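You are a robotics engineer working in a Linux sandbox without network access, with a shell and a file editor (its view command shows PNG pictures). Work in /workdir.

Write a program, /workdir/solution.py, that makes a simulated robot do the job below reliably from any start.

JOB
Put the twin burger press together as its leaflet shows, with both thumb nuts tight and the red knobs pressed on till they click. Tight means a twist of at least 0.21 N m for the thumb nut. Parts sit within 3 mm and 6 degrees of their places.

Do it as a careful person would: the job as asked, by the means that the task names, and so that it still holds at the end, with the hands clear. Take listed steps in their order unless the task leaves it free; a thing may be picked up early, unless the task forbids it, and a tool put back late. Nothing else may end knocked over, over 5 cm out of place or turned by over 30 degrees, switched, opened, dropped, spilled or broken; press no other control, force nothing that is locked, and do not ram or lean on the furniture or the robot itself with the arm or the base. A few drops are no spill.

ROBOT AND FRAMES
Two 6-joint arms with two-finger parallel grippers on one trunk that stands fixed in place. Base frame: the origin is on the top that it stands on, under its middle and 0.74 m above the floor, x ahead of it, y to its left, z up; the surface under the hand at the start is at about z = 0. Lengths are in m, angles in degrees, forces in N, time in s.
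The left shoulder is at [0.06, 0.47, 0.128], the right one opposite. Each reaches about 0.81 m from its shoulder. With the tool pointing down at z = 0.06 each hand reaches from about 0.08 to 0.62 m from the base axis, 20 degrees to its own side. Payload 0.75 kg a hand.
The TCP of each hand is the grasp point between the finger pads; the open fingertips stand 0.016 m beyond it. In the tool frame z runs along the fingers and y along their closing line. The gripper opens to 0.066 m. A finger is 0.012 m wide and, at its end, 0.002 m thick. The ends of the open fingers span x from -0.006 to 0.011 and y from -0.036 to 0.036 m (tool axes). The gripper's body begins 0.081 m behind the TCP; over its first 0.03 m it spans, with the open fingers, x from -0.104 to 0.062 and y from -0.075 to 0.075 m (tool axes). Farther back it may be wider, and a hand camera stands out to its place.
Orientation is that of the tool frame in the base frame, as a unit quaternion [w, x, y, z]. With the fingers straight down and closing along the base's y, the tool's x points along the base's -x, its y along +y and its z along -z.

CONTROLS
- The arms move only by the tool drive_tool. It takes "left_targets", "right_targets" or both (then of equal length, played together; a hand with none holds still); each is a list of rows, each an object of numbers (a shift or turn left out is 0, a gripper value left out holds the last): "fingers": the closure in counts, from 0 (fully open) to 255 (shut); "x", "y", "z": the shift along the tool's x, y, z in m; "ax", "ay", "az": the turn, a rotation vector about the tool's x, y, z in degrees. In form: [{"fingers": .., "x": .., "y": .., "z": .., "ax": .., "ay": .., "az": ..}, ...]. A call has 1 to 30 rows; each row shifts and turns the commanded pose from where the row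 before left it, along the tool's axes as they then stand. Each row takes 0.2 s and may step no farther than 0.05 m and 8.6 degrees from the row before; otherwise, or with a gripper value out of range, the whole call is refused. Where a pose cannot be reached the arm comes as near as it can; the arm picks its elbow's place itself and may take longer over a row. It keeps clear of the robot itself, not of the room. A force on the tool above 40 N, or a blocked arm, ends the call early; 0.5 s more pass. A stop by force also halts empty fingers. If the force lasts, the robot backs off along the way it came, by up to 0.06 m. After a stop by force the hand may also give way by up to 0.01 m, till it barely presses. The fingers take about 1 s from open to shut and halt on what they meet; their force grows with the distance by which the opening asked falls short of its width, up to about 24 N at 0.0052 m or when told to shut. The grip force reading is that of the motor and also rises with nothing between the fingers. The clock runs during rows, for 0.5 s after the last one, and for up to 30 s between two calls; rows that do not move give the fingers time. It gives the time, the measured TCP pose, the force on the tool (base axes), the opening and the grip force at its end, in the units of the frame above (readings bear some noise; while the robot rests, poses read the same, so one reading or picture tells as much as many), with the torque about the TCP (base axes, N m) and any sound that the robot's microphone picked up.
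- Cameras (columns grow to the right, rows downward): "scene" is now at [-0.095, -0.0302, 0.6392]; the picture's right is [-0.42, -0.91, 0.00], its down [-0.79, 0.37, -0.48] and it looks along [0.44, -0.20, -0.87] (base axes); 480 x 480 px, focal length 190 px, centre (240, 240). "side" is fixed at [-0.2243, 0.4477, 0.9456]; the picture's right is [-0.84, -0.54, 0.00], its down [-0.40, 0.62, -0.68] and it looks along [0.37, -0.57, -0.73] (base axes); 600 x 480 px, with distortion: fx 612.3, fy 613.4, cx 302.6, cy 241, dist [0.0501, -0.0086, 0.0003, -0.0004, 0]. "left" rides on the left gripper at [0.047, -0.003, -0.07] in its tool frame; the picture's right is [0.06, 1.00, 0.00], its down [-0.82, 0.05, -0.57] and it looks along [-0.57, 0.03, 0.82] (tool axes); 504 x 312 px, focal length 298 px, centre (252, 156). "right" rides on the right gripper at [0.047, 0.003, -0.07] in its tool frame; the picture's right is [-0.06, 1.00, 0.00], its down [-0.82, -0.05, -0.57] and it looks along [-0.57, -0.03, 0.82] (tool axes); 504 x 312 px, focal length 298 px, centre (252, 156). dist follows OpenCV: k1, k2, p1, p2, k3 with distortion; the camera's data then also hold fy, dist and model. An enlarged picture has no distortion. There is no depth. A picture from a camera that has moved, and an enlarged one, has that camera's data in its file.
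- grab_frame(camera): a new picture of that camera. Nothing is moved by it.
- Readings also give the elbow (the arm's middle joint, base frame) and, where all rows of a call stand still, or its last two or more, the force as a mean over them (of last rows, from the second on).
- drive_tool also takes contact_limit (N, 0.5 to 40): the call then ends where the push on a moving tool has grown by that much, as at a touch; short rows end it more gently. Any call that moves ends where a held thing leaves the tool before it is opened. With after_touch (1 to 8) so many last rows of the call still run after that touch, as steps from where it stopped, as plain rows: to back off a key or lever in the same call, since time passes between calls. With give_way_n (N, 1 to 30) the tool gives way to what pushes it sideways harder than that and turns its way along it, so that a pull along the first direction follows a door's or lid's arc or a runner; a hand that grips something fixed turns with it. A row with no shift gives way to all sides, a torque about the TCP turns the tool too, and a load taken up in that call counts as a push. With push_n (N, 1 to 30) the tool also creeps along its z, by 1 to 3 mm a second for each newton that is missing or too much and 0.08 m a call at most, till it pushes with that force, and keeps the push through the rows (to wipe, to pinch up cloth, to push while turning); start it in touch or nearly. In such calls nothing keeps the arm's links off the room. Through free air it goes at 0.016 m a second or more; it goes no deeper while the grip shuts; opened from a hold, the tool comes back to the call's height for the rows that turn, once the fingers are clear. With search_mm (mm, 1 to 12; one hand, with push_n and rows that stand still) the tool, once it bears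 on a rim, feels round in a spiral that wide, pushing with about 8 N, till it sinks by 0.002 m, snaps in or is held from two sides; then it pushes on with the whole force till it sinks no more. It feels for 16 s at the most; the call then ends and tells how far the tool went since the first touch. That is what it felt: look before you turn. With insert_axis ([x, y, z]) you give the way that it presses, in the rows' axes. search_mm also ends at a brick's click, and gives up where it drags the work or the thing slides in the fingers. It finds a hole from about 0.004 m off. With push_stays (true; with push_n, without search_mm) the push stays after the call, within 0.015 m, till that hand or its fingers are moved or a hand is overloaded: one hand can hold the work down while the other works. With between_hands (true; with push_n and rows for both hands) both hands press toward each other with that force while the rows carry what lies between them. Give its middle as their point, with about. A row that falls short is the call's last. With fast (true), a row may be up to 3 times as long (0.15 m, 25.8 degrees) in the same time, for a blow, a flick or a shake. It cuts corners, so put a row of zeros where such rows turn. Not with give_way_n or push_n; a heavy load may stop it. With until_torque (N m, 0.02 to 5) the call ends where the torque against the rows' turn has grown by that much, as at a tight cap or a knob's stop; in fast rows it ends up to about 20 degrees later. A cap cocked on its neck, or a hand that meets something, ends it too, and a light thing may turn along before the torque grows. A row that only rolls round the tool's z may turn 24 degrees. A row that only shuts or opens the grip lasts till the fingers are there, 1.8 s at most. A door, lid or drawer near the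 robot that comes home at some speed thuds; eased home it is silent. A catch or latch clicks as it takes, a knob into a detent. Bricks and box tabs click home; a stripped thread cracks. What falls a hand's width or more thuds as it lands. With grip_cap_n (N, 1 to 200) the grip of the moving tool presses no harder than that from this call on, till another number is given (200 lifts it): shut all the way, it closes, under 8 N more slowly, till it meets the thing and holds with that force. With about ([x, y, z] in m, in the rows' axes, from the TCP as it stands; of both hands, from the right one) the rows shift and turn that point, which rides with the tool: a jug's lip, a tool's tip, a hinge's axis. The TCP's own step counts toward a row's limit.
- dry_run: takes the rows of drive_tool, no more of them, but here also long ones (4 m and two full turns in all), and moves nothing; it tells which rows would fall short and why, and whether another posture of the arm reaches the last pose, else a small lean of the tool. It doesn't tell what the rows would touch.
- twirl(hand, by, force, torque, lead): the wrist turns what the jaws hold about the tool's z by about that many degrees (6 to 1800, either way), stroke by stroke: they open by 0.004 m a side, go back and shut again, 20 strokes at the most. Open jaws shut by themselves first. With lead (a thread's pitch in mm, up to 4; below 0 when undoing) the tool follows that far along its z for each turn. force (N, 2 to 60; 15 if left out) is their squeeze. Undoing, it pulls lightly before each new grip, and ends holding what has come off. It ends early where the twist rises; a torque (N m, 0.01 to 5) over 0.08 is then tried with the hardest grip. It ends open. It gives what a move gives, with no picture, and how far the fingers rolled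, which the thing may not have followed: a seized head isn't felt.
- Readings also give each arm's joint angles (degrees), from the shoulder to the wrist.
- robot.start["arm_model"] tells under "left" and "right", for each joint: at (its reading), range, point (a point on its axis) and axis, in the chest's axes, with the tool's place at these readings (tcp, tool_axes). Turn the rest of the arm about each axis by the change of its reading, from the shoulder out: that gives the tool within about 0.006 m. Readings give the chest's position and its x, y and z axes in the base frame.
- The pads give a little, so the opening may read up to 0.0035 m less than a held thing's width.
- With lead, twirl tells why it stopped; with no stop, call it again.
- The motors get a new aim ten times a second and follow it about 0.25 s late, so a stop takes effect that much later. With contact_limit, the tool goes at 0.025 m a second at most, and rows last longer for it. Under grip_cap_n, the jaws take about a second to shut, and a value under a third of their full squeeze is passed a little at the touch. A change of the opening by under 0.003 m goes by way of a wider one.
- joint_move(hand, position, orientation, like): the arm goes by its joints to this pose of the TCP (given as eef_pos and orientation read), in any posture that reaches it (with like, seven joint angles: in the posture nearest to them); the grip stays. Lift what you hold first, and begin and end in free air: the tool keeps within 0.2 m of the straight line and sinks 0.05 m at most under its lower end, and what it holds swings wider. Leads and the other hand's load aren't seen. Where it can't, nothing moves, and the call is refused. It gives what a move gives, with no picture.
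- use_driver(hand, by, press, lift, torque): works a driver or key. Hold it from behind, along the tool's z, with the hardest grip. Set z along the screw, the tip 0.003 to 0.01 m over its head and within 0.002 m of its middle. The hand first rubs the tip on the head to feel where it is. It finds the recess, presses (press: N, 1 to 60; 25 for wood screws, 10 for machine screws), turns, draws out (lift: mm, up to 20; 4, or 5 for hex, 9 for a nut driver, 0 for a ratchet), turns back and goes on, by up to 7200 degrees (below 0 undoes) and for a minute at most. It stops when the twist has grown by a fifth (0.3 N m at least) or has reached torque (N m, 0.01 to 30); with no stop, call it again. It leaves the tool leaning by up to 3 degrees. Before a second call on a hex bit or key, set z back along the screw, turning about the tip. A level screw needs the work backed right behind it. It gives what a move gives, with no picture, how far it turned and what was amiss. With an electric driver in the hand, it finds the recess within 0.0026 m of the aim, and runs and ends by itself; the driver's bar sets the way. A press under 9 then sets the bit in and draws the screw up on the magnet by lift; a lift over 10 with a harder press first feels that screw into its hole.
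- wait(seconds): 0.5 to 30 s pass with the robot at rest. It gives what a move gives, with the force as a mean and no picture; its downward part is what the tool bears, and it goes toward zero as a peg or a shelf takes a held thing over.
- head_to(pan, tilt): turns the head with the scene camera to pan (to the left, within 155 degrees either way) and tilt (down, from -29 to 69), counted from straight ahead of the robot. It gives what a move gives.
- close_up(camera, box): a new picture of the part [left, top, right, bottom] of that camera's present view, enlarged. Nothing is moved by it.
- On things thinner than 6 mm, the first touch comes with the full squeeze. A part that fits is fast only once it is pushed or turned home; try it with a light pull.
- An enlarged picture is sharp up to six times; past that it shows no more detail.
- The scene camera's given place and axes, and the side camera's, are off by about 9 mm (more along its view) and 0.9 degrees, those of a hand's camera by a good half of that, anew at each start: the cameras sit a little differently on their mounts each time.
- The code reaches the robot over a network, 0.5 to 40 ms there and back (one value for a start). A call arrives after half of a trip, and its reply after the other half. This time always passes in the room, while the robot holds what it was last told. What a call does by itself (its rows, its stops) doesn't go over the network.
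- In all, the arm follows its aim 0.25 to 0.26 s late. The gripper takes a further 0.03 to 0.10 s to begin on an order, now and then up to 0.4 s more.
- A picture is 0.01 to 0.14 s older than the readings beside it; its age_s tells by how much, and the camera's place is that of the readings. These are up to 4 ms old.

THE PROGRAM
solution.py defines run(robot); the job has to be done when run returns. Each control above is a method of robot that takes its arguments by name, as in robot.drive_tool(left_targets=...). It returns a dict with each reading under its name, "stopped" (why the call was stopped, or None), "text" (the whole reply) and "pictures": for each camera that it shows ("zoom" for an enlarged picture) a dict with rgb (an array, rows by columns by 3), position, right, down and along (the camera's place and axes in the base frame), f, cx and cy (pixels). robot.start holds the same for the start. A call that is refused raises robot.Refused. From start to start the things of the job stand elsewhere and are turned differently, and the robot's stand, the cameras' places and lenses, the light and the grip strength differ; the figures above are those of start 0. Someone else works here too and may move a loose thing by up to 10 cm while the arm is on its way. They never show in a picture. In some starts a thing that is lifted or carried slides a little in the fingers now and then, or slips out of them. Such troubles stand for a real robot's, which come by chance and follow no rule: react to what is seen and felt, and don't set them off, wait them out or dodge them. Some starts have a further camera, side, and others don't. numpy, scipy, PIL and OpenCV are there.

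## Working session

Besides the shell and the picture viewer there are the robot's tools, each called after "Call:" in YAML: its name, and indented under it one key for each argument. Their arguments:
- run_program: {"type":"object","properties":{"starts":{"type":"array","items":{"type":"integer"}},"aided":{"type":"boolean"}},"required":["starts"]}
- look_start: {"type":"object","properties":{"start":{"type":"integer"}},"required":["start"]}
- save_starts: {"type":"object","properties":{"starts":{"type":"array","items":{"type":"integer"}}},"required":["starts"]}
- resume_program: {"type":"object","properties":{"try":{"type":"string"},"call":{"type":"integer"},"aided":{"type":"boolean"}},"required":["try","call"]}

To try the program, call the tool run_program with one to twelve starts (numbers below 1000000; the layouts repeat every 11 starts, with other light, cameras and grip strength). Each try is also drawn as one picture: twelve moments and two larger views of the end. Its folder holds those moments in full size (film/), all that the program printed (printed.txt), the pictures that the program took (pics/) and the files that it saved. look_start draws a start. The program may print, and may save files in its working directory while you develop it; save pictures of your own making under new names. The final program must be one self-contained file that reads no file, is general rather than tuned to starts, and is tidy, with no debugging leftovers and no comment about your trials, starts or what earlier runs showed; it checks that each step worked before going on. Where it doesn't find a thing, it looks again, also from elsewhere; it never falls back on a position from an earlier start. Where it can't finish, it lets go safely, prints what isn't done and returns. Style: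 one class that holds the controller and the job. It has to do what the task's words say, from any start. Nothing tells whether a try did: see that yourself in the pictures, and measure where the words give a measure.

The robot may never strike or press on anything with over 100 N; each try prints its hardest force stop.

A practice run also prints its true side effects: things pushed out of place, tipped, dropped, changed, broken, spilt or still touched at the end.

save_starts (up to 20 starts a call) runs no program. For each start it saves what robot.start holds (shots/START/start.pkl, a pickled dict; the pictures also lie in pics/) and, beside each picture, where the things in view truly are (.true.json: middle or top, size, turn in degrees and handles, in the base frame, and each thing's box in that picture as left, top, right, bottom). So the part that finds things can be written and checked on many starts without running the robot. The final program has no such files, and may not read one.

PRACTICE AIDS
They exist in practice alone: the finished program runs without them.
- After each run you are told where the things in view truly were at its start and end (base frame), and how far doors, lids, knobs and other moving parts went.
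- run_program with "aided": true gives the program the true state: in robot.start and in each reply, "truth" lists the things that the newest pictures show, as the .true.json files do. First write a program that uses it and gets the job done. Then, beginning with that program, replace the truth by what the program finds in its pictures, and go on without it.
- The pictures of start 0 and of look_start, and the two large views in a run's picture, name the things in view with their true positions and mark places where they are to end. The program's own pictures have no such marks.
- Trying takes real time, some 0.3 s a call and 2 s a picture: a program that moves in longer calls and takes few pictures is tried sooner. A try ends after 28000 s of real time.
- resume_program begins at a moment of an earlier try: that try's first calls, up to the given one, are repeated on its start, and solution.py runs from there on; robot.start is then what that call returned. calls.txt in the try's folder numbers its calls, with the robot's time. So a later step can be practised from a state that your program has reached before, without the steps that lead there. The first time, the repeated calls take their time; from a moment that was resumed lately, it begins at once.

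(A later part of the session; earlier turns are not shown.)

```bash
cd /workdir; cat src/a_head.py src/b_est.py
```

```text
"""Assembles the twin burger press with the right arm.

The head camera surveys the table. The hand camera then fits edge models of the parts to its
pictures, and one Kalman filter keeps the parts' poses together with the errors of the arm and of
the camera mounts. Lengths are in metres and angles in radians; the shape tables are in millimetres.
"""
import itertools
from types import SimpleNamespace

import cv2
import numpy as np
from scipy import ndimage
from scipy.spatial.transform import Rotation

MM, DEG = 1e-3, np.pi / 180
EX, EY, EZ = np.eye(3)


def pose(place=(0, 0, 0), turn=(0, 0, 0)):
    """The 4 x 4 pose with this origin and rotation vector."""
    result = np.eye(4)
    result[:3, :3] = cv2.Rodrigues(np.asarray(turn, float))[0]
    result[:3, 3] = place
    return result


def turn_of(frame):
    return Rotation.from_matrix(frame[:3, :3]).as_rotvec()


def apply(frame, points):
    return np.asarray(points) @ frame[:3, :3].T + frame[:3, 3]


def inverse(frame):
    return np.linalg.inv(frame)


def unit(vectors):
    return vectors / (np.linalg.norm(vectors, axis=-1, keepdims=True) + 1e-12)


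def wrap(angle, period=2 * np.pi):
    return (angle + period / 2) % period - period / 2


def heading(vector):
    return np.arctan2(vector[1], vector[0])


def twists(frame):
    """World twists (shift, turn) of unit shifts along and unit turns about a frame's axes."""
    axes, origin = frame[:3, :3], frame[:3, 3]
    return np.block([[axes, np.cross(origin, axes.T).T], [np.zeros((3, 3)), axes]])


# An edge is a list of samples: point, tangent, the normals of the two faces that meet there and the
# radius of its rounding. An edge with normals counts only where it is part of the outline.

def samples(points, tangents, first=(0, 0, 0), second=(0, 0, 0), rounding=0.):
    columns = np.broadcast_arrays(points * MM, tangents, first, second)
    return np.column_stack([*columns, np.full(len(points), rounding * MM)])


def rim(radius, z, x=0, facing=0, rounding=0.):
    angles = np.linspace(0, 2 * np.pi, int(20 + 2 * radius), endpoint=False)
    out = np.column_stack([np.cos(angles), np.sin(angles), 0 * angles])
    points = (radius - rounding) * out + [x, 0, z - facing * rounding]
    return samples(points, np.cross(EZ, out), out * abs(facing), facing * EZ, rounding)


def line(start, end, first=(0, 0, 0), second=(0, 0, 0), rounding=0., step=4):
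    start, end = np.array(start, float), np.array(end, float)
    count = max(3, int(np.linalg.norm(end - start) / step))
    return samples(np.linspace(start, end, count), unit(end - start), first, second, rounding)


def rod(radius, low, high, x=0):
    ends = (x, 0, low), (x, 0, high)
    return np.vstack([line(*ends, rounding=radius), line(*ends[::-1], rounding=radius)])


def border(half_x, half_y, z, facing=0, rounding=0.):
    sides = []
    for out, along, reach, span in (EX, EY, half_x, half_y), (EY, EX, half_y, half_x):
        for sign in 1, -1:
            middle = sign * out * (reach - rounding) + (z - facing * rounding) * EZ
            run = along * (span - rounding - 2)
            sides.append(line(middle - run, middle + run, sign * out * abs(facing), facing * EZ, rounding))
    return sides


def shape(edges, tubes=(), slab=None, **facts):
    """Each edge is matched as one feature. Tubes (x, radius, bore, low, high) and a slab (half x, half y,
    height) are the solid parts."""
    features = np.concatenate([np.full(len(edge), number) for number, edge in enumerate(edges)])
    return SimpleNamespace(edges=np.vstack(edges), features=features, tubes=np.reshape(tubes, (-1, 5)) * MM,
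                           slab=None if slab is None else np.array(slab) * MM, **facts)


def finger(side):
    """The outline of a fingertip as the hand camera sees it, drawn at an opening of twice HALF_GAP."""
    strokes = np.array([[[-9.6, 2.1, -6.3], [-1.9, 0, 14.8]], [[-0.6, -0.15, 15.8], [7.6, -0.05, 15.9]],
                        [[9.05, 3.4, 12], [11.85, 10.25, -2.8]]])
    return np.vstack([line(*stroke, step=1.1) for stroke in (strokes + HALF_GAP * EY) * [1, side, 1]])


HALF_GAP = 10
SEATS, POSTS = (-36, 36), (-88, 88)
SHAPES = {
    "fingers": shape([finger(1), finger(-1)]),
    "base": shape(
        border(104.85, 44.8, 16.85, 1, 2.55)
        + [np.vstack([rim(30.5, 17.4, x), rim(32.1, 22.85, x), rim(34.2, 22.85, x)]) for x in SEATS]
        + [np.vstack([rim(8.05, 80.25, x), rim(3, 102.3, x), rod(7.95, 30, 76, x), rod(3.95, 84, 99, x)])
           for x in POSTS],
        [(x, 34.5, 31, 17, 22) for x in SEATS] + [(x, 8, 0, 17, 80) for x in POSTS]
        + [(x, 3.7, 0, 80, 101.5) for x in POSTS], (103.8, 43.8, 16)),
    "ring": shape([np.vstack([rim(29.75, 32.05), rim(27, 31), rim(27, 1.2), rod(30.15, 3, 29)])],
                  [(0, 30, 27, 0, 31)]),
    "disc": shape([np.vstack([rim(26.2, 10.1, 0, 1, 2.1), rim(26.2, -0.1, 0, -1, 2.1)])], [(0, 25.6, 0, 0.6, 9.4)]),
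    "plunger": shape([np.vstack([rim(26.3, 16), rim(26.3, 0.1, 0, -1, 2)]),
                      np.vstack([rod(6, 22, 78), rim(6.05, 80.9, 0, 1), rod(4, 83, 92), rim(2.8, 94.6)])],
                     [(0, 25.8, 0, 1, 16), (0, 6, 0, 16, 80), (0, 3.8, 0, 80, 93)]),
    "bridge": shape(border(101.95, 13.85, 9.75) + [rim(6.8, 9.75, x) for x in SEATS]
                    + [rim(4.65, 9.75, x) for x in POSTS], slab=(102, 14, 10)),
    "nut": shape([np.vstack([rim(14.55, 15.05), rim(4.15, 15.05), rim(14.3, 4.3, 0, -1)])],
                 [(0, 14.3, 4.2, 4.5, 15), (0, 10, 4.2, 0, 4.5)]),
    "knob": shape([np.vstack([rim(15.8, 23.85, 0, 1, 3.3), rim(15.8, 12.9, 0, -1, 1.5), rim(9.7, 0, 0, -1)])],
                  [(0, 15.3, 0, 13.5, 22), (0, 9.7, 0, 0, 13.5)]),
}

# How each kind shows from above: its colour, the height of the face that has it, and that face's
# size as a radius or as half length and half width.
FACES = {"base": ("green", 17, (105, 45)), "bridge": ("pale", 10, (102, 14)), "plunger": ("pale", 13, 26),
         "disc": ("pale", 10, 26), "ring": ("pale", 32, 28.5), "nut": ("dark", 12, 15), "knob": ("red", 19, 16)}

# The parts in the leaflet's order. On the part: the width that the fingers hold, its height, the
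# height of the fingertips and how far ahead of the tool's axis it is held. The most that the hand may
# lean with it. For its underside, above the table: where it must pass into a narrow fit, the depth to
# which the hand brings it and where it rests. Its distance from the press's middle, and the kind of
# part that it goes into or onto where that is loose itself.
HANDLING = {kind: SimpleNamespace(**dict(zip(
    ("width", "height", "grip", "ahead", "lean", "gates", "depth", "rest", "pitch", "mate"), row)))
    for kind, row in {
        "ring": (60, 32, 15, 3, 18, (23,), 17, 17, 36, None),
        "disc": (52, 10, 4.2, 3, 3, (49,), 45.2, 17, 36, "ring"),
        "plunger": (12, 95, 66, 3, 18, (49,), 27, 27, 36, "ring"),
        "bridge": (28, 10, 2.5, 3, 18, (121.5, 108), 80, 80, 0, None),
        "nut": (29.5, 15, 6.5, 3, 12, (102.3,), 98.5, 90, 88, None),
        "knob": (32, 26, 13, 3, 6, (121.5,), 115, 111.5, 36, "plunger")}.items()}
STEPS = [(kind, side) for kind, handling in HANDLING.items() for side in ((1, -1) if handling.pitch else (0,))]

# The nuts' thread pitch in mm and the twist asked for in N m; the push that counts as a touch in N.
THREAD, TWIST, TOUCH = 1.25, 0.3, 5

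# The share of its edges that a newly found thing must show.
CERTAIN = {"base": 0.55, "ring": 0.62, "disc": 0.62, "plunger": 0.45, "bridge": 0.75, "nut": 0.62, "knob": 0.72}

# Doubts about a pose: sideways and upward in mm, tilt and turn in degrees.
LYING, NUDGED, SLID, ASKEW = (8, 0.05, 0.05, 4), (0.8, 0, 0, 0.5), (2, 2, 3, 3), (6, 6, 10, 8)

SHOULDER = np.array([0.06, -0.47, 0.128])
LINKS = np.array([SHOULDER, [0, 0, 0], [0.05955, 0, 0.3], [0, 0, 0.3], [0, 0, 0], [0, 0, 0]])
AXES = np.array([EZ, EY, EY, EZ, EY, EZ])
TOOL_LENGTH, TIP, OPEN = 0.2, 0.016, 0.066
STILL = {"z": 0.}
MOUNT = pose([0.0473, 0.0028, -0.07], np.array([-26.88, -28.52, 90.17]) * DEG)

# The outline of one finger in the tool's frame, with y counted outward from its pad.
FINGER = np.array([[-26, 6.7, -52], [-1.55, -0.15, 15.8], [8.55, -0.05, 15.9], [8.3, 1.7, 15.9], [15.2, 18.2, -20],
                   [25.8, 6.8, -46.7], [22, 34, -50]])

# The joints' limits, and how far each must be led to overcome its friction.
LIMITS = np.array([[-170, -100, 24, -170, 12, -170], [170, 66, 172, 170, 122, 170]]) * DEG
FRICTION = np.array([0.13, 0.8, 0.36, 0.16, 0.22, 0.18]) * DEG

# Balls (x, y, z, radius) that enclose a finger, with y counted from its pad, and the rest of the hand.
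FINGER_BALLS = np.array([[0.5, 1.5, 14, 2], [6.5, 1.5, 14, 2], [-2, 4.5, 3, 4], [7, 4.5, 3, 4], [-4, 8, -12, 7],
                         [7, 8, -12, 7], [-8, 13, -30, 11], [9, 13, -30, 11], [-12, 18, -55, 15], [12, 18, -55, 15]])
HAND_BALLS = np.array([[x, y, -97, 17] for x in (-25, 10) for y in (-60, -30, 0, 30, 60)]
                      + [[47, 0, -77, 16], [-80, 0, -106, 27], [-55, 0, -115, 25], [0, 0, -135, 36], [0, 0, -195, 36]])

# The robot's own shoulder and neck: x, y, radius and height.
COLUMNS = np.array([[0.06, -0.47, 0.07, 0.17], [-0.06, -0.47, 0.055, 0.09], [0, 0, 0.048, 0.04], [-0.01, 0, 0.035, 0.7]])

# Where the filter's state keeps the errors of the arm's joints and of the two cameras' mounts.
# Six entries for each thing follow.
JOINTS, HAND_CAMERA, HEAD_CAMERA = slice(0, 6), slice(6, 12), slice(12, 18)

# The map of the table: rows run along x and columns along y.
CELL = 1.5 * MM
MAP_X, MAP_Y = np.arange(-0.12, 0.70, CELL), np.arange(-0.76, 0.32, CELL)
GRID = np.dstack(np.meshgrid(MAP_X, MAP_Y, 0, indexing="ij"))
WORK_AREA = (abs(GRID[..., 0] - 0.28) < 0.36) & (GRID[..., 1] < 0.24)
VOXEL = 4 * CELL


def chain(joints):
    """The frames of the arm's six joints and of the tool; joints may be a stack of postures."""
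    joints = np.asarray(joints)
    frame, frames = np.eye(4), []
    for link, axis, angle in zip(LINKS, AXES, np.moveaxis(joints, -1, 0)):
        step = np.tile(pose(link), angle.shape + (1, 1))
        i, j = (0, 1) if axis[2] else (2, 0)
        step[..., i, i] = step[..., j, j] = np.cos(angle)
        step[..., j, i], step[..., i, j] = np.sin(angle), -np.sin(angle)
        frame = frame @ step
        frames.append(frame)
    return frames + [frame @ pose(TOOL_LENGTH * EZ)]


def solve_arm(tool):
    """The elbow-up posture for a tool pose, or for a stack of them; stretched where out of reach."""
    wrist = tool[..., :3, 3] - TOOL_LENGTH * tool[..., :3, 2] - SHOULDER
    upper, fore, crank = np.linalg.norm(LINKS[2]), LINKS[3, 2], np.arctan2(LINKS[2, 0], LINKS[2, 2])
    waist, out = np.arctan2(wrist[..., 1], wrist[..., 0]), np.hypot(wrist[..., 0], wrist[..., 1])
    bend = np.arccos(np.clip((out ** 2 + wrist[..., 2] ** 2 - upper ** 2 - fore ** 2) / (2 * upper * fore), -1, 1))
    pitch = np.arctan2(out, wrist[..., 2]) - np.arctan2(fore * np.sin(bend), upper + fore * np.cos(bend))
    arm = np.stack([waist, pitch - crank, bend + crank], -1)
    forearm = chain(np.concatenate([arm, 0 * arm], -1))[2]
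    rest = np.swapaxes(forearm[..., :3, :3], -1, -2) @ tool[..., :3, :3]
    hand = [np.arctan2(rest[..., 1, 2], rest[..., 0, 2]), np.arccos(np.clip(rest[..., 2, 2], -1, 1)),
            np.arctan2(rest[..., 2, 1], -rest[..., 2, 0])]
    return np.concatenate([arm, np.stack(hand, -1)], -1)


def blend(start, end, count):
    """Poses on the straight way from one to another, the first left out."""
    turn = turn_of(inverse(start) @ end)
    return np.array([pose((end - start)[:3, 3] * share) @ start @ pose(turn=turn * share)
                     for share in np.arange(1, count + 1) / count])


def pointing(place, yaw, lean=0., local=(0, 0, 0)):
    """The tool pose, fingers down, that has its point local at this place; a lean tips them along the yaw."""
    return pose(place, yaw * EZ) @ pose(turn=(np.pi - lean) * EY) @ pose(-np.asarray(local))


def sample(image, points):
    """Interpolated values of an image at points given as (column, row)."""
    points = np.asarray(points, np.float32)
    return cv2.remap(image, points[..., 0], points[..., 1], cv2.INTER_LINEAR)


class PressAssembler:
    def __init__(self, robot):
        self.robot = robot
        self.reading = robot.start
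        self.errors = np.zeros(HEAD_CAMERA.stop)
        self.covariance = np.diag(np.r_[np.array([2, 1, 0.6, 4, 1.8, 1.8]) * DEG, [5 * MM] * 3, [0.6 * DEG] * 3,
                                        [10 * MM] * 3, [1 * DEG] * 3] ** 2)
        self.things = []
        self.fingers = self.add("fingers")
        self.put(self.fingers, "hand", self.where("hand"), (0.1, 0.1, 0.1, 0.1))
        self.seen_from = self.posture()
        self.aim, self.sense, self.lag = self.tool_reading(), np.zeros(6), np.zeros(6)
        self.heard = ""
        self.wall, self.first_survey, self.clutter, self.room = -0.6, None, None, None
        self.base = self.add("base")
        self.parts = [self.add(kind) for kind in FACES for step in STEPS if step[0] == kind]
        self.fitted = {}

    def call(self, control, **arguments):
        reply = getattr(self.robot, control)(**arguments)
        if "right_eef_pos" in reply:
            self.reading = reply
        self.heard += str(reply.get("heard", ""))
        return reply

    # ---- what the robot believes ----

    def tool_reading(self, hand="right"):
        w, x, y, z = self.reading[hand + "_orientation"]
        return pose(self.reading[hand + "_eef_pos"], Rotation.from_quat([x, y, z, w]).as_rotvec())

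    def posture(self):
        return solve_arm(self.tool_reading())

    def hand(self, joints=None):
        """The tool's true pose at these joint readings, and its twists by the filter's state."""
        joints = self.posture() if joints is None else joints
        frames = chain(joints + self.errors[JOINTS])
        slopes = np.zeros((6, len(self.covariance)))
        slopes[:, JOINTS] = np.column_stack([twists(f)[:, 3:] @ axis for f, axis in zip(frames, AXES)])
        return frames[-1], slopes

    def frame(self, thing, joints=None):
        """A thing's pose in the world, and its twists. It rests on the table, on a thing or in the hand."""
        if thing is None:
            return np.eye(4), np.zeros((6, len(self.covariance)))
        if thing == "hand":
            return self.hand(joints)
        carrier, slopes = self.frame(thing.carrier, joints)
        frame = carrier @ thing.pose
        slopes[:, thing.slot] += twists(frame)
        return frame, slopes

    def where(self, thing):
        return self.frame(thing)[0]

    def camera(self, picture):
        if picture.joints is None:
            frame, slopes, slot = picture.given, self.frame(None)[1], HEAD_CAMERA
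        else:
            (frame, slopes), slot = self.hand(picture.joints), HAND_CAMERA
            frame = frame @ MOUNT
        frame = frame @ pose(*self.errors[slot].reshape(2, 3))
        slopes[:, slot] += twists(frame)
        return frame, slopes

    def add(self, kind):
        size = len(self.covariance)
        self.covariance = np.pad(self.covariance, (0, 6))
        thing = SimpleNamespace(kind=kind, shape=SHAPES[kind], slot=slice(size, size + 6), carrier=None, pose=None,
                                last_seen=None)
        self.things.append(thing)
        return thing

    def put(self, thing, carrier, frame, spread):
        """Believes a thing to be at this world pose from now on, riding on the carrier."""
        thing.carrier, thing.pose = carrier, inverse(self.where(carrier)) @ frame
        self.covariance[thing.slot] = self.covariance[:, thing.slot] = 0
        self.loosen(thing, spread)

    def forget(self, thing):
        if thing.pose is not None:
            thing.last_seen, thing.carrier, thing.pose = self.where(thing), None, None

    def known(self):
        """The base and the parts, as far as their poses are known."""
        return [thing for thing in [self.base] + self.parts
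                if thing.pose is not None and (thing.carrier is not self.base or self.base.pose is not None)]

    def held(self):
        return next((part for part in self.parts if part.carrier == "hand"), None)

    def loosen(self, thing, spread):
        """Adds doubt to a pose: sideways and upward in mm, then tilt and turn in degrees."""
        side, up, tilt, spin = spread
        doubt = np.array([side * MM, side * MM, up * MM, tilt * DEG, tilt * DEG, spin * DEG])
        self.covariance[thing.slot, thing.slot] += np.diag(doubt ** 2 + 1e-12)

    def beliefs(self):
        return self.errors.copy(), [thing.pose for thing in self.things]

    def believe(self, beliefs, change=None):
        errors, poses = beliefs
        change = np.zeros(len(self.covariance)) if change is None else change
        self.errors = errors + change[:len(errors)]
        for thing, old in zip(self.things, poses):
            thing.pose = None if old is None else old @ pose(*change[thing.slot].reshape(2, 3))

    # ---- fitting edge models to pictures ----

    def develop(self, shot, from_hand):
        """A picture with its colour gradients and the posture in which it was taken."""
        rgb = np.sqrt(np.asarray(shot["rgb"], np.float32) * 255)
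        smooth = cv2.GaussianBlur(rgb, (0, 0), 0.9)
        dx, dy = (cv2.Scharr(smooth, -1, *order) / 32 for order in ((1, 0), (0, 1)))
        noise = 0.3 + 0.8 * np.median(np.sqrt((dx * dx + dy * dy).sum(2)))
        dx, dy = dx / noise, dy / noise
        grain = np.dstack([(dx * dx - dy * dy).sum(2), (2 * dx * dy).sum(2)])
        given = pose(shot["position"], Rotation.from_matrix(
            np.column_stack([shot["right"], shot["down"], shot["along"]])).as_rotvec())
        return SimpleNamespace(
            rgb=np.asarray(shot["rgb"]), given=given, focal=shot["f"], size=np.array(rgb.shape[1::-1]),
            centre=np.array([shot["cx"], shot["cy"]]) - 0.5, opening=self.opening(),
            joints=self.posture() if from_hand else None, slopes=(dx, dy),
            grain=grain / (np.linalg.norm(grain, axis=2, keepdims=True) + 12))

    @staticmethod
    def project(picture, camera, points):
        local = apply(inverse(camera), points)
        return picture.centre + picture.focal * local[..., :2] / np.maximum(local[..., 2:], 0.004)

    def open_view(self, picture):
        """A mask: 2 where the view is open, 1 where the fingers cover it and 0 along the picture's edge."""
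        mask = np.full(picture.size[::-1] - 6, 2, np.uint8)
        if picture.joints is not None:
            camera = inverse(self.hand(picture.joints)[0]) @ self.camera(picture)[0]
            for side in 1, -1:
                corners = (FINGER * MM + picture.opening / 2 * EY) * [1, side, 1]
                hull = cv2.convexHull(self.project(picture, camera, corners).astype(np.int32) - 3)
                cv2.fillConvexPoly(mask, hull, 1)
                cv2.polylines(mask, [hull], True, 1, int(picture.focal / 40) + 1)
        return np.pad(mask, 3)

    @staticmethod
    def blocked(solid, starts, eye, margin):
        """Which sight lines from these points to the eye pass through the solid grown by the margin."""
        ways = eye - starts + 1e-9

        def between(axis, low, high):
            ends = (np.array([[low - margin], [high + margin]]) - starts[:, axis]) / ways[:, axis]
            return ends.min(0), ends.max(0)

        def within(x, radius):
            offset, square = starts[:, :2] - [x, 0], (ways[:, :2] ** 2).sum(1)
            middle = -(offset * ways[:, :2]).sum(1) / square
            half = np.sqrt(np.maximum(middle ** 2 - ((offset ** 2).sum(1) - radius ** 2) / square, 0))
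            return middle - half, middle + half

        def overlap(*spans):
            return np.max([s[0] for s in spans], 0).clip(0), np.min([s[1] for s in spans], 0).clip(None, 1)

        hit = np.zeros(len(starts), bool)
        for x, radius, bore, low, high in solid.tubes:
            enter, leave = overlap(within(x, radius + margin), between(2, low, high))
            first, last = within(x, max(bore - margin, 0) if bore else 0)
            hit |= (enter < leave) & ((enter < first) | (leave > last))
        if solid.slab is not None:
            x, y, z = solid.slab
            enter, leave = overlap(between(0, -x, x), between(1, -y, y), between(2, 0, z))
            hit |= enter < leave
        return hit

    def outline(self, picture, thing, mask):
        """The thing's visible edge samples in the picture, and how the state moves each across its edge."""
        camera, camera_slopes = self.camera(picture)
        frame, thing_slopes = self.frame(thing, picture.joints)
        points, tangents, first, second, rounding = np.split(thing.shape.edges, [3, 6, 9, 12], 1)
        if thing.kind == "fingers":
            points = points + np.sign(points * EY) * (picture.opening / 2 - HALF_GAP * MM)
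        across = unit(np.cross(tangents, apply(inverse(frame), camera[:3, 3]) - points))
        across[(across * (first + second)).sum(1) < 0] *= -1
        seen = ((across * first).sum(1) >= 0) & ((across * second).sum(1) >= 0)
        points, across = apply(frame, points + rounding * across), across @ frame[:3, :3].T
        pixels = self.project(picture, camera, points)
        seen &= sample(mask, pixels[None])[0] > (thing.kind != "fingers")
        for other in self.known():
            if seen.any():
                local = inverse(self.frame(other, picture.joints)[0])
                margin = -0.4 * MM if other is thing else 0.8 * MM
                seen[seen] = ~self.blocked(other.shape, apply(local, points[seen]), apply(local, camera[:3, 3]), margin)
        points, across, pixels = points[seen], across[seen], pixels[seen]
        normals = across @ camera[:3, :2]
        depths = (points - camera[:3, 3]) @ camera[:3, 2]
        return SimpleNamespace(
            pixels=pixels, normals=unit(normals), scale=depths * np.linalg.norm(normals, axis=1) / picture.focal,
            slopes=np.hstack([across, np.cross(points, across)]) @ (thing_slopes - camera_slopes),
            features=thing.shape.features[seen])

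    @staticmethod
    def nearest_edges(picture, outline, reach):
        """For each sample, the offset of the best edge within reach along its normal, and its weight."""
        normals = outline.normals[:, None]
        reach = np.maximum(reach / outline.scale, 1.5)[:, None]
        steps = np.arange(-np.ceil(reach.max()) - 1, np.ceil(reach.max()) + 1.1, 0.5)
        dx, dy = (sample(slope, outline.pixels[:, None] + steps[:, None] * normals) for slope in picture.slopes)
        across = np.linalg.norm(dx * normals[..., :1] + dy * normals[..., 1:], axis=-1)
        along = np.linalg.norm(dy * normals[..., :1] - dx * normals[..., 1:], axis=-1)
        before, here, after = across[:, :-2], across[:, 1:-1], across[:, 2:]
        offsets = steps[1:-1] + 0.25 * (before - after) / np.minimum(before - 2 * here + after, -1e-6)
        clear = (here - 1.5 * along[:, 1:-1] - 0.7).clip(0) * (here >= before) * (here > after) * (abs(offsets) < reach)
        weights = clear / (clear + 2)
        best = np.arange(len(reach)), (weights * np.exp(-1.5 * (steps[1:-1] / reach) ** 2)).argmax(1)
        return offsets[best].clip(-99, 99) * outline.scale, weights[best]

    @staticmethod
    def best_shifts(picture, outline, reach, groups):
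        """Shifts each group of samples as a whole to where it meets most edges; gives offsets and weights."""
        scale, count = np.median(outline.scale), int(np.clip(reach / MM, 6, 20))
        field = cv2.GaussianBlur(picture.grain, (0, 0), 0.6 * reach / count / scale)
        steps = np.linspace(-1, 1, 2 * count + 1) * reach / scale
        shifts = np.dstack(np.meshgrid(steps, steps)).reshape(-1, 2)
        shifts = shifts[np.linalg.norm(shifts, axis=1) <= steps[-1]]
        x, y = outline.normals.T
        met = np.einsum("nsk,nk->ns", sample(field, outline.pixels[:, None] + shifts),
                        np.column_stack([x * x - y * y, 2 * x * y]))
        offsets, weights = np.zeros((2, len(x)))
        for members in (groups == group for group in np.unique(groups)):
            score = met[members].mean(0) * (1 - 0.2 * (shifts ** 2).sum(1) / steps[-1] ** 2)
            offsets[members] = outline.normals[members] @ shifts[score.argmax()] * outline.scale[members]
            weights[members] = np.clip(3 * score.max(), 0, 1) * min(1, 30 / members.sum(), members.sum() / 12)
        return offsets, weights

    def match(self, pictures, thing, reach):
        """Moves the beliefs to where the thing's edges show, each sought up to reach from where it is expected.

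        Returns the share of the expected edges that show, and the covariance that goes with the result.
        """
        start, change = self.beliefs(), np.zeros(len(self.covariance))
        stages = [("whole", reach)]
        stages += [("features", window * MM) for window in (14, 10, 7, 5, 3.5, 2.5) if window * MM < reach / 2]
        stages += [("samples", window * MM) for window in (1.6, 1.2, 0.9, 0.7, 0.5, 0.5)]
        masks = [self.open_view(picture) for picture in pictures]
        for stage, window in stages:
            rows, found = [], np.zeros((2, 8))
            for picture, mask in zip(pictures, masks):
                outline = self.outline(picture, thing, mask)
                if len(outline.scale) < 6:
                    continue
                if stage == "samples":
                    offsets, weights = self.nearest_edges(picture, outline, window)
                    found += [np.bincount(outline.features, hits, 8) for hits in (weights > 0.25, None)]
                else:
                    offsets, weights = self.best_shifts(picture, outline, window, outline.features * (stage != "whole"))
                noise = np.hypot(0.4 * MM if stage == "samples" else window / 5, 1.5 * outline.scale)
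                rows.append((outline.slopes, offsets + outline.slopes @ change, weights / noise ** 2,
                             np.maximum(window / 4, outline.scale)))
            if not rows:
                return 0, self.covariance
            slopes, offsets, weights, slack = (np.concatenate(column) for column in zip(*rows))
            trust = weights
            for _ in range(4):
                information = slopes.T @ (slopes * trust[:, None])
                posterior = np.linalg.solve(np.eye(len(change)) + self.covariance @ information, self.covariance)
                change = posterior @ (slopes.T @ (trust * offsets))
                trust = weights / (1 + ((offsets - slopes @ change) / slack) ** 2)
            self.believe(start, change)
        counts = np.minimum(found[1], 25)
        share = (counts * found[0] / np.maximum(found[1], 1)).sum() / max(counts.sum(), 20)
        return share, (posterior + posterior.T) / 2

    def fit(self, pictures, thing, reach, enough=0.65):
        """Takes over the match if the thing shows enough of its edges, and tells whether it did."""
        start = self.beliefs()
        share, covariance = self.match(pictures, thing, reach)
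        if share >= enough:
            self.covariance = covariance
        else:
            self.believe(start)
        return share >= enough

    def follow_up(self, pictures, thing, *doubts):
        """Fits a thing that may have moved, with one doubt after the other till it shows."""
        for doubt in doubts:
            covariance = self.covariance.copy()
            self.loosen(thing, doubt)
            if self.fit(pictures, thing, (2.5 + 2 * doubt[0]) * MM):
                return True
            self.covariance = covariance
        return False

    def guess(self, pictures, thing, carrier, frames, doubt, enough=0.7):
        """Fits the thing from the likeliest of these world poses; it is forgotten if none shows."""
        shares, reach = [], (2.5 + 2 * doubt[0]) * MM
        for frame in frames:
            self.put(thing, carrier, frame, doubt)
            start = self.beliefs()
            shares.append(self.match(pictures, thing, reach)[0])
            self.believe(start)
        self.put(thing, carrier, frames[int(np.argmax(shares))], doubt)
        if not self.fit(pictures, thing, reach, enough):
            self.forget(thing)
        return thing.pose is not None
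```

```bash
cd /workdir; cat src/c_find.py src/d_move.py
```

```text
    # ---- finding things on the table ----

    def table_view(self, pictures):
        """Pictures from one viewpoint laid onto the map, and how much each cell shows of each colour."""
        colours, covered = np.ones(GRID.shape, np.float32), np.zeros(GRID.shape[:2], bool)
        for picture in sorted(pictures, key=lambda picture: picture.focal):
            camera = self.camera(picture)[0]
            pixels = self.project(picture, camera, GRID)
            inside = sample(self.open_view(picture), pixels) == 2
            colours[inside] = sample(cv2.GaussianBlur(picture.rgb, (0, 0), 0.8), pixels)[inside]
            covered |= inside
        r, g, b = np.log(colours + 6).transpose(2, 0, 1)
        tones = np.stack([r - g, g - b, g])
        wooden = covered & (abs(tones[0] - 0.3) < 0.2) & (tones[1] > 0.25) & (g > 4)
        warmth, yellow, light = tones - (np.median(tones[:, wooden], 1)[:, None, None] if wooden.any() else 0)
        hue, grey = warmth - 0.55 * yellow, -1.27 * warmth - 2.34 * yellow

        def ramp(values, low, high):
            return (np.clip((values - low) / (high - low), 0, 1) * covered).astype(np.float32)

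        plain = ramp(abs(hue), 0.3, 0.15)
        return SimpleNamespace(
            eye=camera[:3, 3], covered=covered, light=light, red=ramp(hue, 0.3, 0.6), green=ramp(-hue, 0.08, 0.18),
            pale=plain * ramp(grey, 0.2, 0.65) * ramp(light, -0.6, -0.4), dark=plain * ramp(light, -0.45, -0.65),
            wood=plain * ramp(abs(grey), 0.65, 0.4) * ramp(light, -1.1, -0.8))

    @staticmethod
    def sightings(view, kind):
        """Poses at which the view shows a face of this kind with table around it, the likeliest first."""
        colour, height, size = FACES[kind]
        growth = view.eye[2] / (view.eye[2] - height * MM)
        span = np.arange(-(half := int((np.max(size) + 20) * MM * growth / CELL)), half + 1) * CELL / growth / MM
        x, y = np.meshgrid(span, span, indexing="ij")
        best, yaws, table = np.zeros((3, *view.covered.shape), np.float32)
        for yaw in np.arange(0, np.pi, 4 * DEG) if np.ndim(size) else [0]:
            if np.ndim(size):
                along, across = x * np.cos(yaw) + y * np.sin(yaw), y * np.cos(yaw) - x * np.sin(yaw)
                gap = np.maximum(abs(along) - size[0], abs(across) - size[1])
            else:
                gap = abs(np.hypot(x, y) - size) - 3 if kind == "ring" else np.hypot(x, y) - size
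            face, margin = ((cells / cells.sum()).astype(np.float32) for cells in (gap < -1.2, abs(gap - 7) < 4))
            score = cv2.filter2D(getattr(view, colour), -1, face - margin, borderType=cv2.BORDER_CONSTANT)
            better = score > best
            best[better], yaws[better] = score[better], yaw
            table[better] = cv2.filter2D(view.wood, -1, margin)[better]
        peaks = (best == cv2.dilate(best, np.ones((21, 21)))) & (table > 0.3) & WORK_AREA
        peaks &= best > (0.25 if kind in ("ring", "base") else 0.42)
        peaks &= cv2.blur(np.float32(view.covered), (int(1.2 * half),) * 2) > 0.9
        if kind in ("disc", "plunger"):
            detail = cv2.blur(abs(cv2.Laplacian(cv2.GaussianBlur(view.light, (0, 0), 1), -1)), (20, 20))
            peaks &= (detail > 0.006) == (kind == "plunger")
        peaks = sorted(map(tuple, np.argwhere(peaks)), key=lambda peak: -best[peak])[:6]
        return [pose((view.eye + (GRID[peak] - view.eye) / growth) * [1, 1, 0], yaws[peak] * EZ) for peak in peaks]

    def missing(self):
        return [thing for thing in [self.base] + self.parts if thing.pose is None]

    def find(self, pictures):
        """Seeks the missing things anywhere on the table in these pictures; True if none is left."""
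        view, sightings = self.table_view(pictures), {}
        for thing in self.missing():
            if thing.kind not in sightings:
                sightings[thing.kind] = self.sightings(view, thing.kind)
            while thing.pose is None and sightings[thing.kind]:
                frame = sightings[thing.kind].pop(0)
                if thing.last_seen is not None and frame[:3, 0] @ thing.last_seen[:3, 0] < 0:
                    frame = frame @ pose(turn=np.pi * EZ)
                if self.distance_to_things(frame[:3, 3] + 5 * MM * EZ) > 2 * MM:
                    self.put(thing, None, frame, LYING)
                    if not self.fit(pictures, thing, 8 * MM, CERTAIN[thing.kind]):
                        thing.pose = None
        return not self.missing()

    def covered_by(self, thing, eye, margin):
        """The cells of the map that a thing hides from this eye."""
        frame = self.where(thing)
        cells = np.linalg.norm(GRID - frame[:3, 3], axis=-1) < 0.25
        cells[cells] = self.blocked(thing.shape, apply(inverse(frame), GRID[cells]), apply(inverse(frame), eye), margin)
        return cells

    def table_unchanged(self):
        """Forgets the things in whose place the head now sees bare table; True if there is none.

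        The rings mirror the table and are left to the hand camera.
        """
        view = self.table_view(self.head_pictures(1, 1))
        gone = [thing for thing in self.known() if thing.carrier is None and thing.kind != "ring"
                and (view.wood - getattr(view, FACES[thing.kind][0]))[self.covered_by(thing, view.eye, 0)].mean() > 0.6]
        for thing in gone:
            self.forget(thing)
        return not gone

    def zoom(self, camera, picture, pixels, margin):
        """An enlarged picture round these pixels, with a margin given in pixels."""
        middle, half = (pixels.max(0) + pixels.min(0)) / 2, np.ptp(pixels, axis=0) / 2 + margin
        half = picture.size / 2 * np.clip((2 * half / picture.size).max(), 0.25, 1)
        middle = np.clip(middle, half, picture.size - half)
        reply = self.call("close_up", camera=camera, box=np.r_[middle - half, middle + half].tolist())
        return self.develop(reply["pictures"]["zoom"], camera == "right")

    def head_pictures(self, rows=2, columns=3):
        """The work area seen from the head, in enlarged tiles."""
        xs, ys = np.linspace(-0.05, 0.6, rows + 1), np.linspace(-0.66, 0.22, columns + 1)
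        tiles = [list(itertools.product(xs[i:i + 2], ys[j:j + 2], [0])) for i, j in np.ndindex(rows, columns)]
        overview = self.first_survey[0]
        return [self.zoom("scene", overview, self.project(overview, self.camera(overview)[0], tile), 3) for tile in tiles]

    def hand_pictures(self, *things):
        """A picture from the hand, and enlarged ones of those of the things that are small in it."""
        moved = abs(self.posture() - self.seen_from)
        self.covariance[JOINTS, JOINTS] += np.diag((0.004 * moved + 0.002 * moved[:3].max() + 0.03 * DEG) ** 2)
        self.seen_from = self.posture()
        pictures = [self.develop(self.call("grab_frame", camera="right")["pictures"]["right"], True)]
        for thing in things:
            pixels = self.outline(pictures[0], thing, self.open_view(pictures[0])).pixels
            if len(pixels) and (np.ptp(pixels, axis=0) < 0.6 * pictures[0].size).all():
                pictures.append(self.zoom("right", pictures[0], pixels, 20))
        return pictures

    def map_room(self):
        """From the survey: the wall beside the table, and the distance to whatever else stands on it."""
        view = self.table_view(self.first_survey)
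        x, y = GRID[..., 0], GRID[..., 1]
        self.wall = MAP_Y[np.argmax(view.wood[abs(MAP_X - 0.38) < 0.15].mean(0) > 0.35)] - 0.015
        if self.clutter is None:
            self.clutter = view.covered & (view.wood < 0.3) & (x > 0.08) & (y > self.wall + 0.035)
            self.clutter &= np.hypot(x - SHOULDER[0], y - SHOULDER[1]) > 0.17
        for thing in self.known():
            if thing.carrier is None:
                self.clutter &= ~self.covered_by(thing, view.eye, 10 * MM)
        clutter = ndimage.binary_opening(self.clutter, iterations=3)
        clutter = ndimage.binary_fill_holes(np.pad(clutter, ((0, 1), (0, 0)), constant_values=True))[:-1]
        patches, _ = ndimage.label(clutter)
        leaflets = clutter & (np.bincount(patches.ravel())[patches] * CELL ** 2 > 0.008) & (x > 0.42)
        ceiling = np.where(leaflets, 0.012 + 2.1 * CELL * np.cumsum(leaflets, 0), 1)[::4, ::4]
        floor, filled, layers = GRID[::4, ::4], clutter[::4, ::4], []
        for height in np.arange(0, 0.36, VOXEL):
            shadow = view.eye + (floor - view.eye) * view.eye[2] / (view.eye[2] - height)
            cells = (shadow - GRID[0, 0])[..., :2].transpose(2, 0, 1) / CELL
            filled = filled & ndimage.map_coordinates(clutter, cells, order=0, mode="nearest")
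            layers.append(filled & (height < np.minimum(ceiling, 0.275)))
        self.room = (ndimage.distance_transform_edt(~np.dstack(layers)) - 0.5) * VOXEL

    # ---- keeping clear ----

    def distance_to_things(self, points, ignore=()):
        nearest = np.ones(np.shape(points)[:-1])
        for thing in self.known():
            if thing.carrier == "hand" or any(thing is other for other in ignore):
                continue
            x, y, z = np.moveaxis(apply(inverse(self.where(thing)), points), -1, 0)
            gaps = [(np.hypot(x - middle, y) - radius, abs(z - (low + high) / 2) - (high - low) / 2)
                    for middle, radius, _, low, high in thing.shape.tubes]
            if thing.shape.slab is not None:
                half_x, half_y, height = thing.shape.slab
                gaps.append((np.maximum(abs(x) - half_x, abs(y) - half_y), abs(z - height / 2) - height / 2))
            for side, up in gaps:
                nearest = np.minimum(nearest, np.hypot(np.maximum(side, 0), np.maximum(up, 0))
                                     + np.minimum(np.maximum(side, up), 0))
        return nearest

    def distance_to_room(self, points):
        nearest = points[..., 1] - self.wall
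        if self.room is not None:
            cells = np.moveaxis((points - GRID[0, 0]) / VOXEL, -1, 0)
            nearest = np.minimum(nearest, ndimage.map_coordinates(self.room, cells, order=1, mode="nearest"))
        for x, y, radius, height in COLUMNS:
            side = np.hypot(points[..., 0] - x, points[..., 1] - y) - radius
            nearest = np.minimum(nearest, np.maximum(side, points[..., 2] - height))
        return nearest

    def clearance(self, postures, opening, ignore=(), load=None):
        """The room that the arm has in each of a stack of postures, as a share of what is comfortable."""
        frames = chain(postures)
        balls = [(FINGER_BALLS * MM + [0, opening / 2, 0, 0]) * [1, side, 1, 1] for side in (1, -1)] + [HAND_BALLS * MM]
        comfort = [0.008 if z > -5 else 0.014 for z in FINGER_BALLS[:, 2]] * 2 + [0.022] * len(HAND_BALLS)
        if load is not None:
            edge = load.shape.edges[::7, :3]
            edge = apply(load.pose, np.vstack([edge, edge * [1, 1, 0]]))
            balls, comfort = balls + [np.pad(edge, ((0, 0), (0, 1)))], comfort + [0.02] * len(edge)
        balls = np.vstack(balls)
        points = balls[:, :3] @ np.swapaxes(frames[6][..., :3, :3], -1, -2) + frames[6][..., None, :3, 3]
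        gaps = np.minimum(self.distance_to_things(points, ignore), self.distance_to_room(points)) - balls[:, 3]
        floor = np.where(balls[:, 3] > 0.005, points[..., 2] - balls[:, 3], 1)
        back = (frames[1] @ pose(0.3 * EZ))[..., 1, 3] - 0.045 - self.wall
        bounds = np.minimum(postures - LIMITS[0], LIMITS[1] - postures).min(-1) / (3 * DEG)
        return np.minimum.reduce([(np.minimum(gaps, floor) / comfort).min(-1), back / 0.015, bounds])

    def choose(self, tools, costs, opening, retreat, ignore=(), load=None):
        """The cheapest of these tool poses that the arm has room for, also when backed off by the retreats."""
        tools = np.array(tools)
        ways = np.repeat(tools[:, None], 4, 1)
        ways[..., :3, 3] += np.linspace(0, 1, 4)[:, None] * np.reshape(retreat, (-1, 1, 3))
        room = self.clearance(solve_arm(ways), opening, ignore, load).min(1)
        costs = costs + 12 * (1 - room.clip(None, 1)) ** 2
        for index in np.argsort(costs)[:8]:
            if room[index] > -0.15 and self.reachable(ways[index, [3, 0]]):
                return tools[index]
        return None

    def reachable(self, tools):
        """Whether the robot's own guard lets the arm into these poses."""
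        here, postures = self.posture(), solve_arm(tools) - self.errors[JOINTS]
        way = chain(np.vstack([np.linspace(here, postures[0], 5)[1:], postures[1:]]))[-1]
        return "fall short" not in self.call("dry_run", right_targets=self.rows(self.aim, way))["text"]

    # ---- moving ----

    @staticmethod
    def rows(start, tools):
        steps = inverse(np.concatenate([[start], tools[:-1]])) @ tools
        return [dict(zip(("x", "y", "z", "ax", "ay", "az"), np.r_[step[:3, 3], turn_of(step) / DEG].tolist()))
                for step in steps]

    def drive(self, rows, **options):
        """Plays rows on the right arm; a call that is cut short is a setback."""
        reply = self.call("drive_tool", right_targets=rows, **options)
        if reply["stopped"] or "out of reach" in reply["text"] or options:
            self.restart_aim()
        if reply["stopped"]:
            raise RuntimeError(f"the arm stopped: {reply['stopped']}")

    def restart_aim(self):
        self.aim, self.sense, self.lag = self.tool_reading(), np.zeros(6), np.zeros(6)

    def follow(self, postures):
        """Leads the joints through these true postures, each ahead by its friction."""
        postures, aims = np.array(postures) - self.errors[JOINTS], [self.aim]
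        for step, posture in zip(np.diff(postures, axis=0, prepend=[self.posture()]), postures):
            self.sense = np.where(abs(step) > 0.02 * DEG, np.sign(step), self.sense)
            aim = chain(posture + self.lag + FRICTION * self.sense)[-1]
            change = inverse(aims[-1]) @ aim
            count = max(np.linalg.norm(change[:3, 3]) / 0.048, np.linalg.norm(turn_of(change)) / (8.4 * DEG))
            aims.extend(blend(aims[-1], aim, int(count) + 1))
        rows, self.aim = self.rows(self.aim, np.array(aims[1:])) + [STILL] * 2, aims[-1]
        for first in range(0, len(rows), 30):
            self.drive(rows[first:first + 30])
        self.lag = solve_arm(self.aim) - self.posture() - FRICTION * self.sense
        if abs(self.posture() - postures[-1]).max() > 7 * DEG:
            self.restart_aim()
            raise RuntimeError("the arm did not get where it was sent")

    def relax(self):
        """Stops leading the joints, so that the tool stays where it is even when it is shaken."""
        self.sense = np.zeros(6)
        self.follow([self.posture() + self.errors[JOINTS]])

    def slide(self, tool, step=0.008):
        """Moves the tool straight to a pose, easing in and out."""
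        here = self.where("hand")
        change = inverse(here) @ tool
        count = int(max(np.linalg.norm(change[:3, 3]) / step, np.linalg.norm(turn_of(change)) / (4 * DEG))) + 1
        self.follow(solve_arm(blend(here, tool, 2 * count)[[*range(0, 2 * count, 2), -1]]))

    def lift_to(self, tool):
        """Slides to a pose, and again if the tool stays well below it."""
        for _ in range(3):
            self.slide(tool)
            if (tool - self.where("hand"))[2, 3] < 5 * MM:
                break

    def rise(self, height):
        self.lift_to(pose(height * EZ) @ self.where("hand"))

    def pressing(self):
        return self.reading.get("right_mean force", self.reading["right_contact_force"])[2] > TOUCH

    def creep(self, tool, step, up=EZ):
        """Lowers the tool to a pose in short steps, aiming afresh at each, till it is there or bears on something.

        Returns the way that is left.
        """
        gap = (self.where("hand") - tool)[:3, 3] @ up
        for _ in range(int(gap / step) + 5):
            if gap < 0.7 * MM:
                break
            stride = min(gap, step)
            self.slide(pose((gap - stride) * up) @ tool, 0.0025)
            before, gap = gap, (self.where("hand") - tool)[:3, 3] @ up
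            if self.pressing() and before - gap < 0.5 * stride:
                break
        return gap

    def travel(self, tool):
        """Moves to a pose by the shortest way that clears everything, with whatever the hand holds."""
        ends = np.array([self.where("hand"), tool])
        outward = unit((ends[:, :3, 3] - SHOULDER) * [1, 1, 0])
        ways = []
        for rise, *shifts in itertools.product((0, 0.03, 0.06, 0.1, 0.15), (0, 0.08, -0.08), (0, 0.08, -0.08)):
            vias = ends.copy()
            vias[:, :3, 3] += outward * np.array(shifts)[:, None]
            vias[:, 2, 3] = np.maximum(ends[:, 2, 3], ends[:, 2, 3].mean() + rise if rise else 0)
            ways.append(solve_arm(np.array([ends[0], *vias, ends[1]])))
        ways = np.array(ways)
        legs = np.linspace(ways[:, :-1], ways[:, 1:], 12, axis=2)
        room = self.clearance(legs, self.opening(), load=self.held()).clip(None, 1.5)
        lengths = np.linalg.norm(np.diff(chain(legs)[-1][..., :3, 3], axis=2), axis=-1).sum(2)
        lengths += 0.05 * abs(np.diff(ways[..., 5]))
        crowding = np.maximum(1.5 - room, 0) ** 2 + 30 * np.maximum(0.4 - room, 0)
        way = ways[(lengths * (1 + 6 * crowding.mean(2))).sum(1).argmin()]
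        tools = chain(way)[-1]
        spans = np.maximum(np.linalg.norm(np.diff(tools[:, :3, 3], axis=0), axis=1) / 0.028,
                           abs(np.diff(way, axis=0)).max(1) / (7 * DEG)) + 1e-6
        marks = np.r_[0, np.cumsum(spans)]
        shares = np.linspace(0, 1, int(marks[-1] * 1.3) + 4)[1:]
        shares = marks[-1] * (shares - 0.1 * np.sin(2 * np.pi * shares))
        self.follow(np.column_stack([np.interp(shares, marks, joint) for joint in way.T]))

    def trim(self, tool, local, tolerance, lever=0.):
        """Brings the tool's point local over where this pose has it, with the joints that have least friction.

        With a lever, the turn about the upright counts as much as it shifts a point that far out.
        """
        light = [0, 4, 5] if lever else [0, 4]
        for _ in range(7):
            here, slopes = self.hand()
            point = apply(here, local)
            miss = np.r_[(apply(tool, local) - point)[:2], lever * turn_of(tool @ inverse(here))[2]]
            if np.linalg.norm(miss) < tolerance:
                break
            shifts = slopes[:3, light] + np.cross(slopes[3:, light].T, point).T
            change = np.zeros(6)
            change[light] = 0.8 * np.linalg.lstsq(np.vstack([shifts[:2], lever * slopes[5, light]]), miss, rcond=1e-2)[0]
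            change[abs(change) < 0.035 * DEG] = 0
            self.follow([self.posture() + self.errors[JOINTS] + change])

    def grip(self, opening):
        self.drive([{"fingers": int(np.clip(255 * (1 - opening / OPEN), 0, 255))}, STILL])

    def opening(self):
        return self.reading["right_grip_width"]
```

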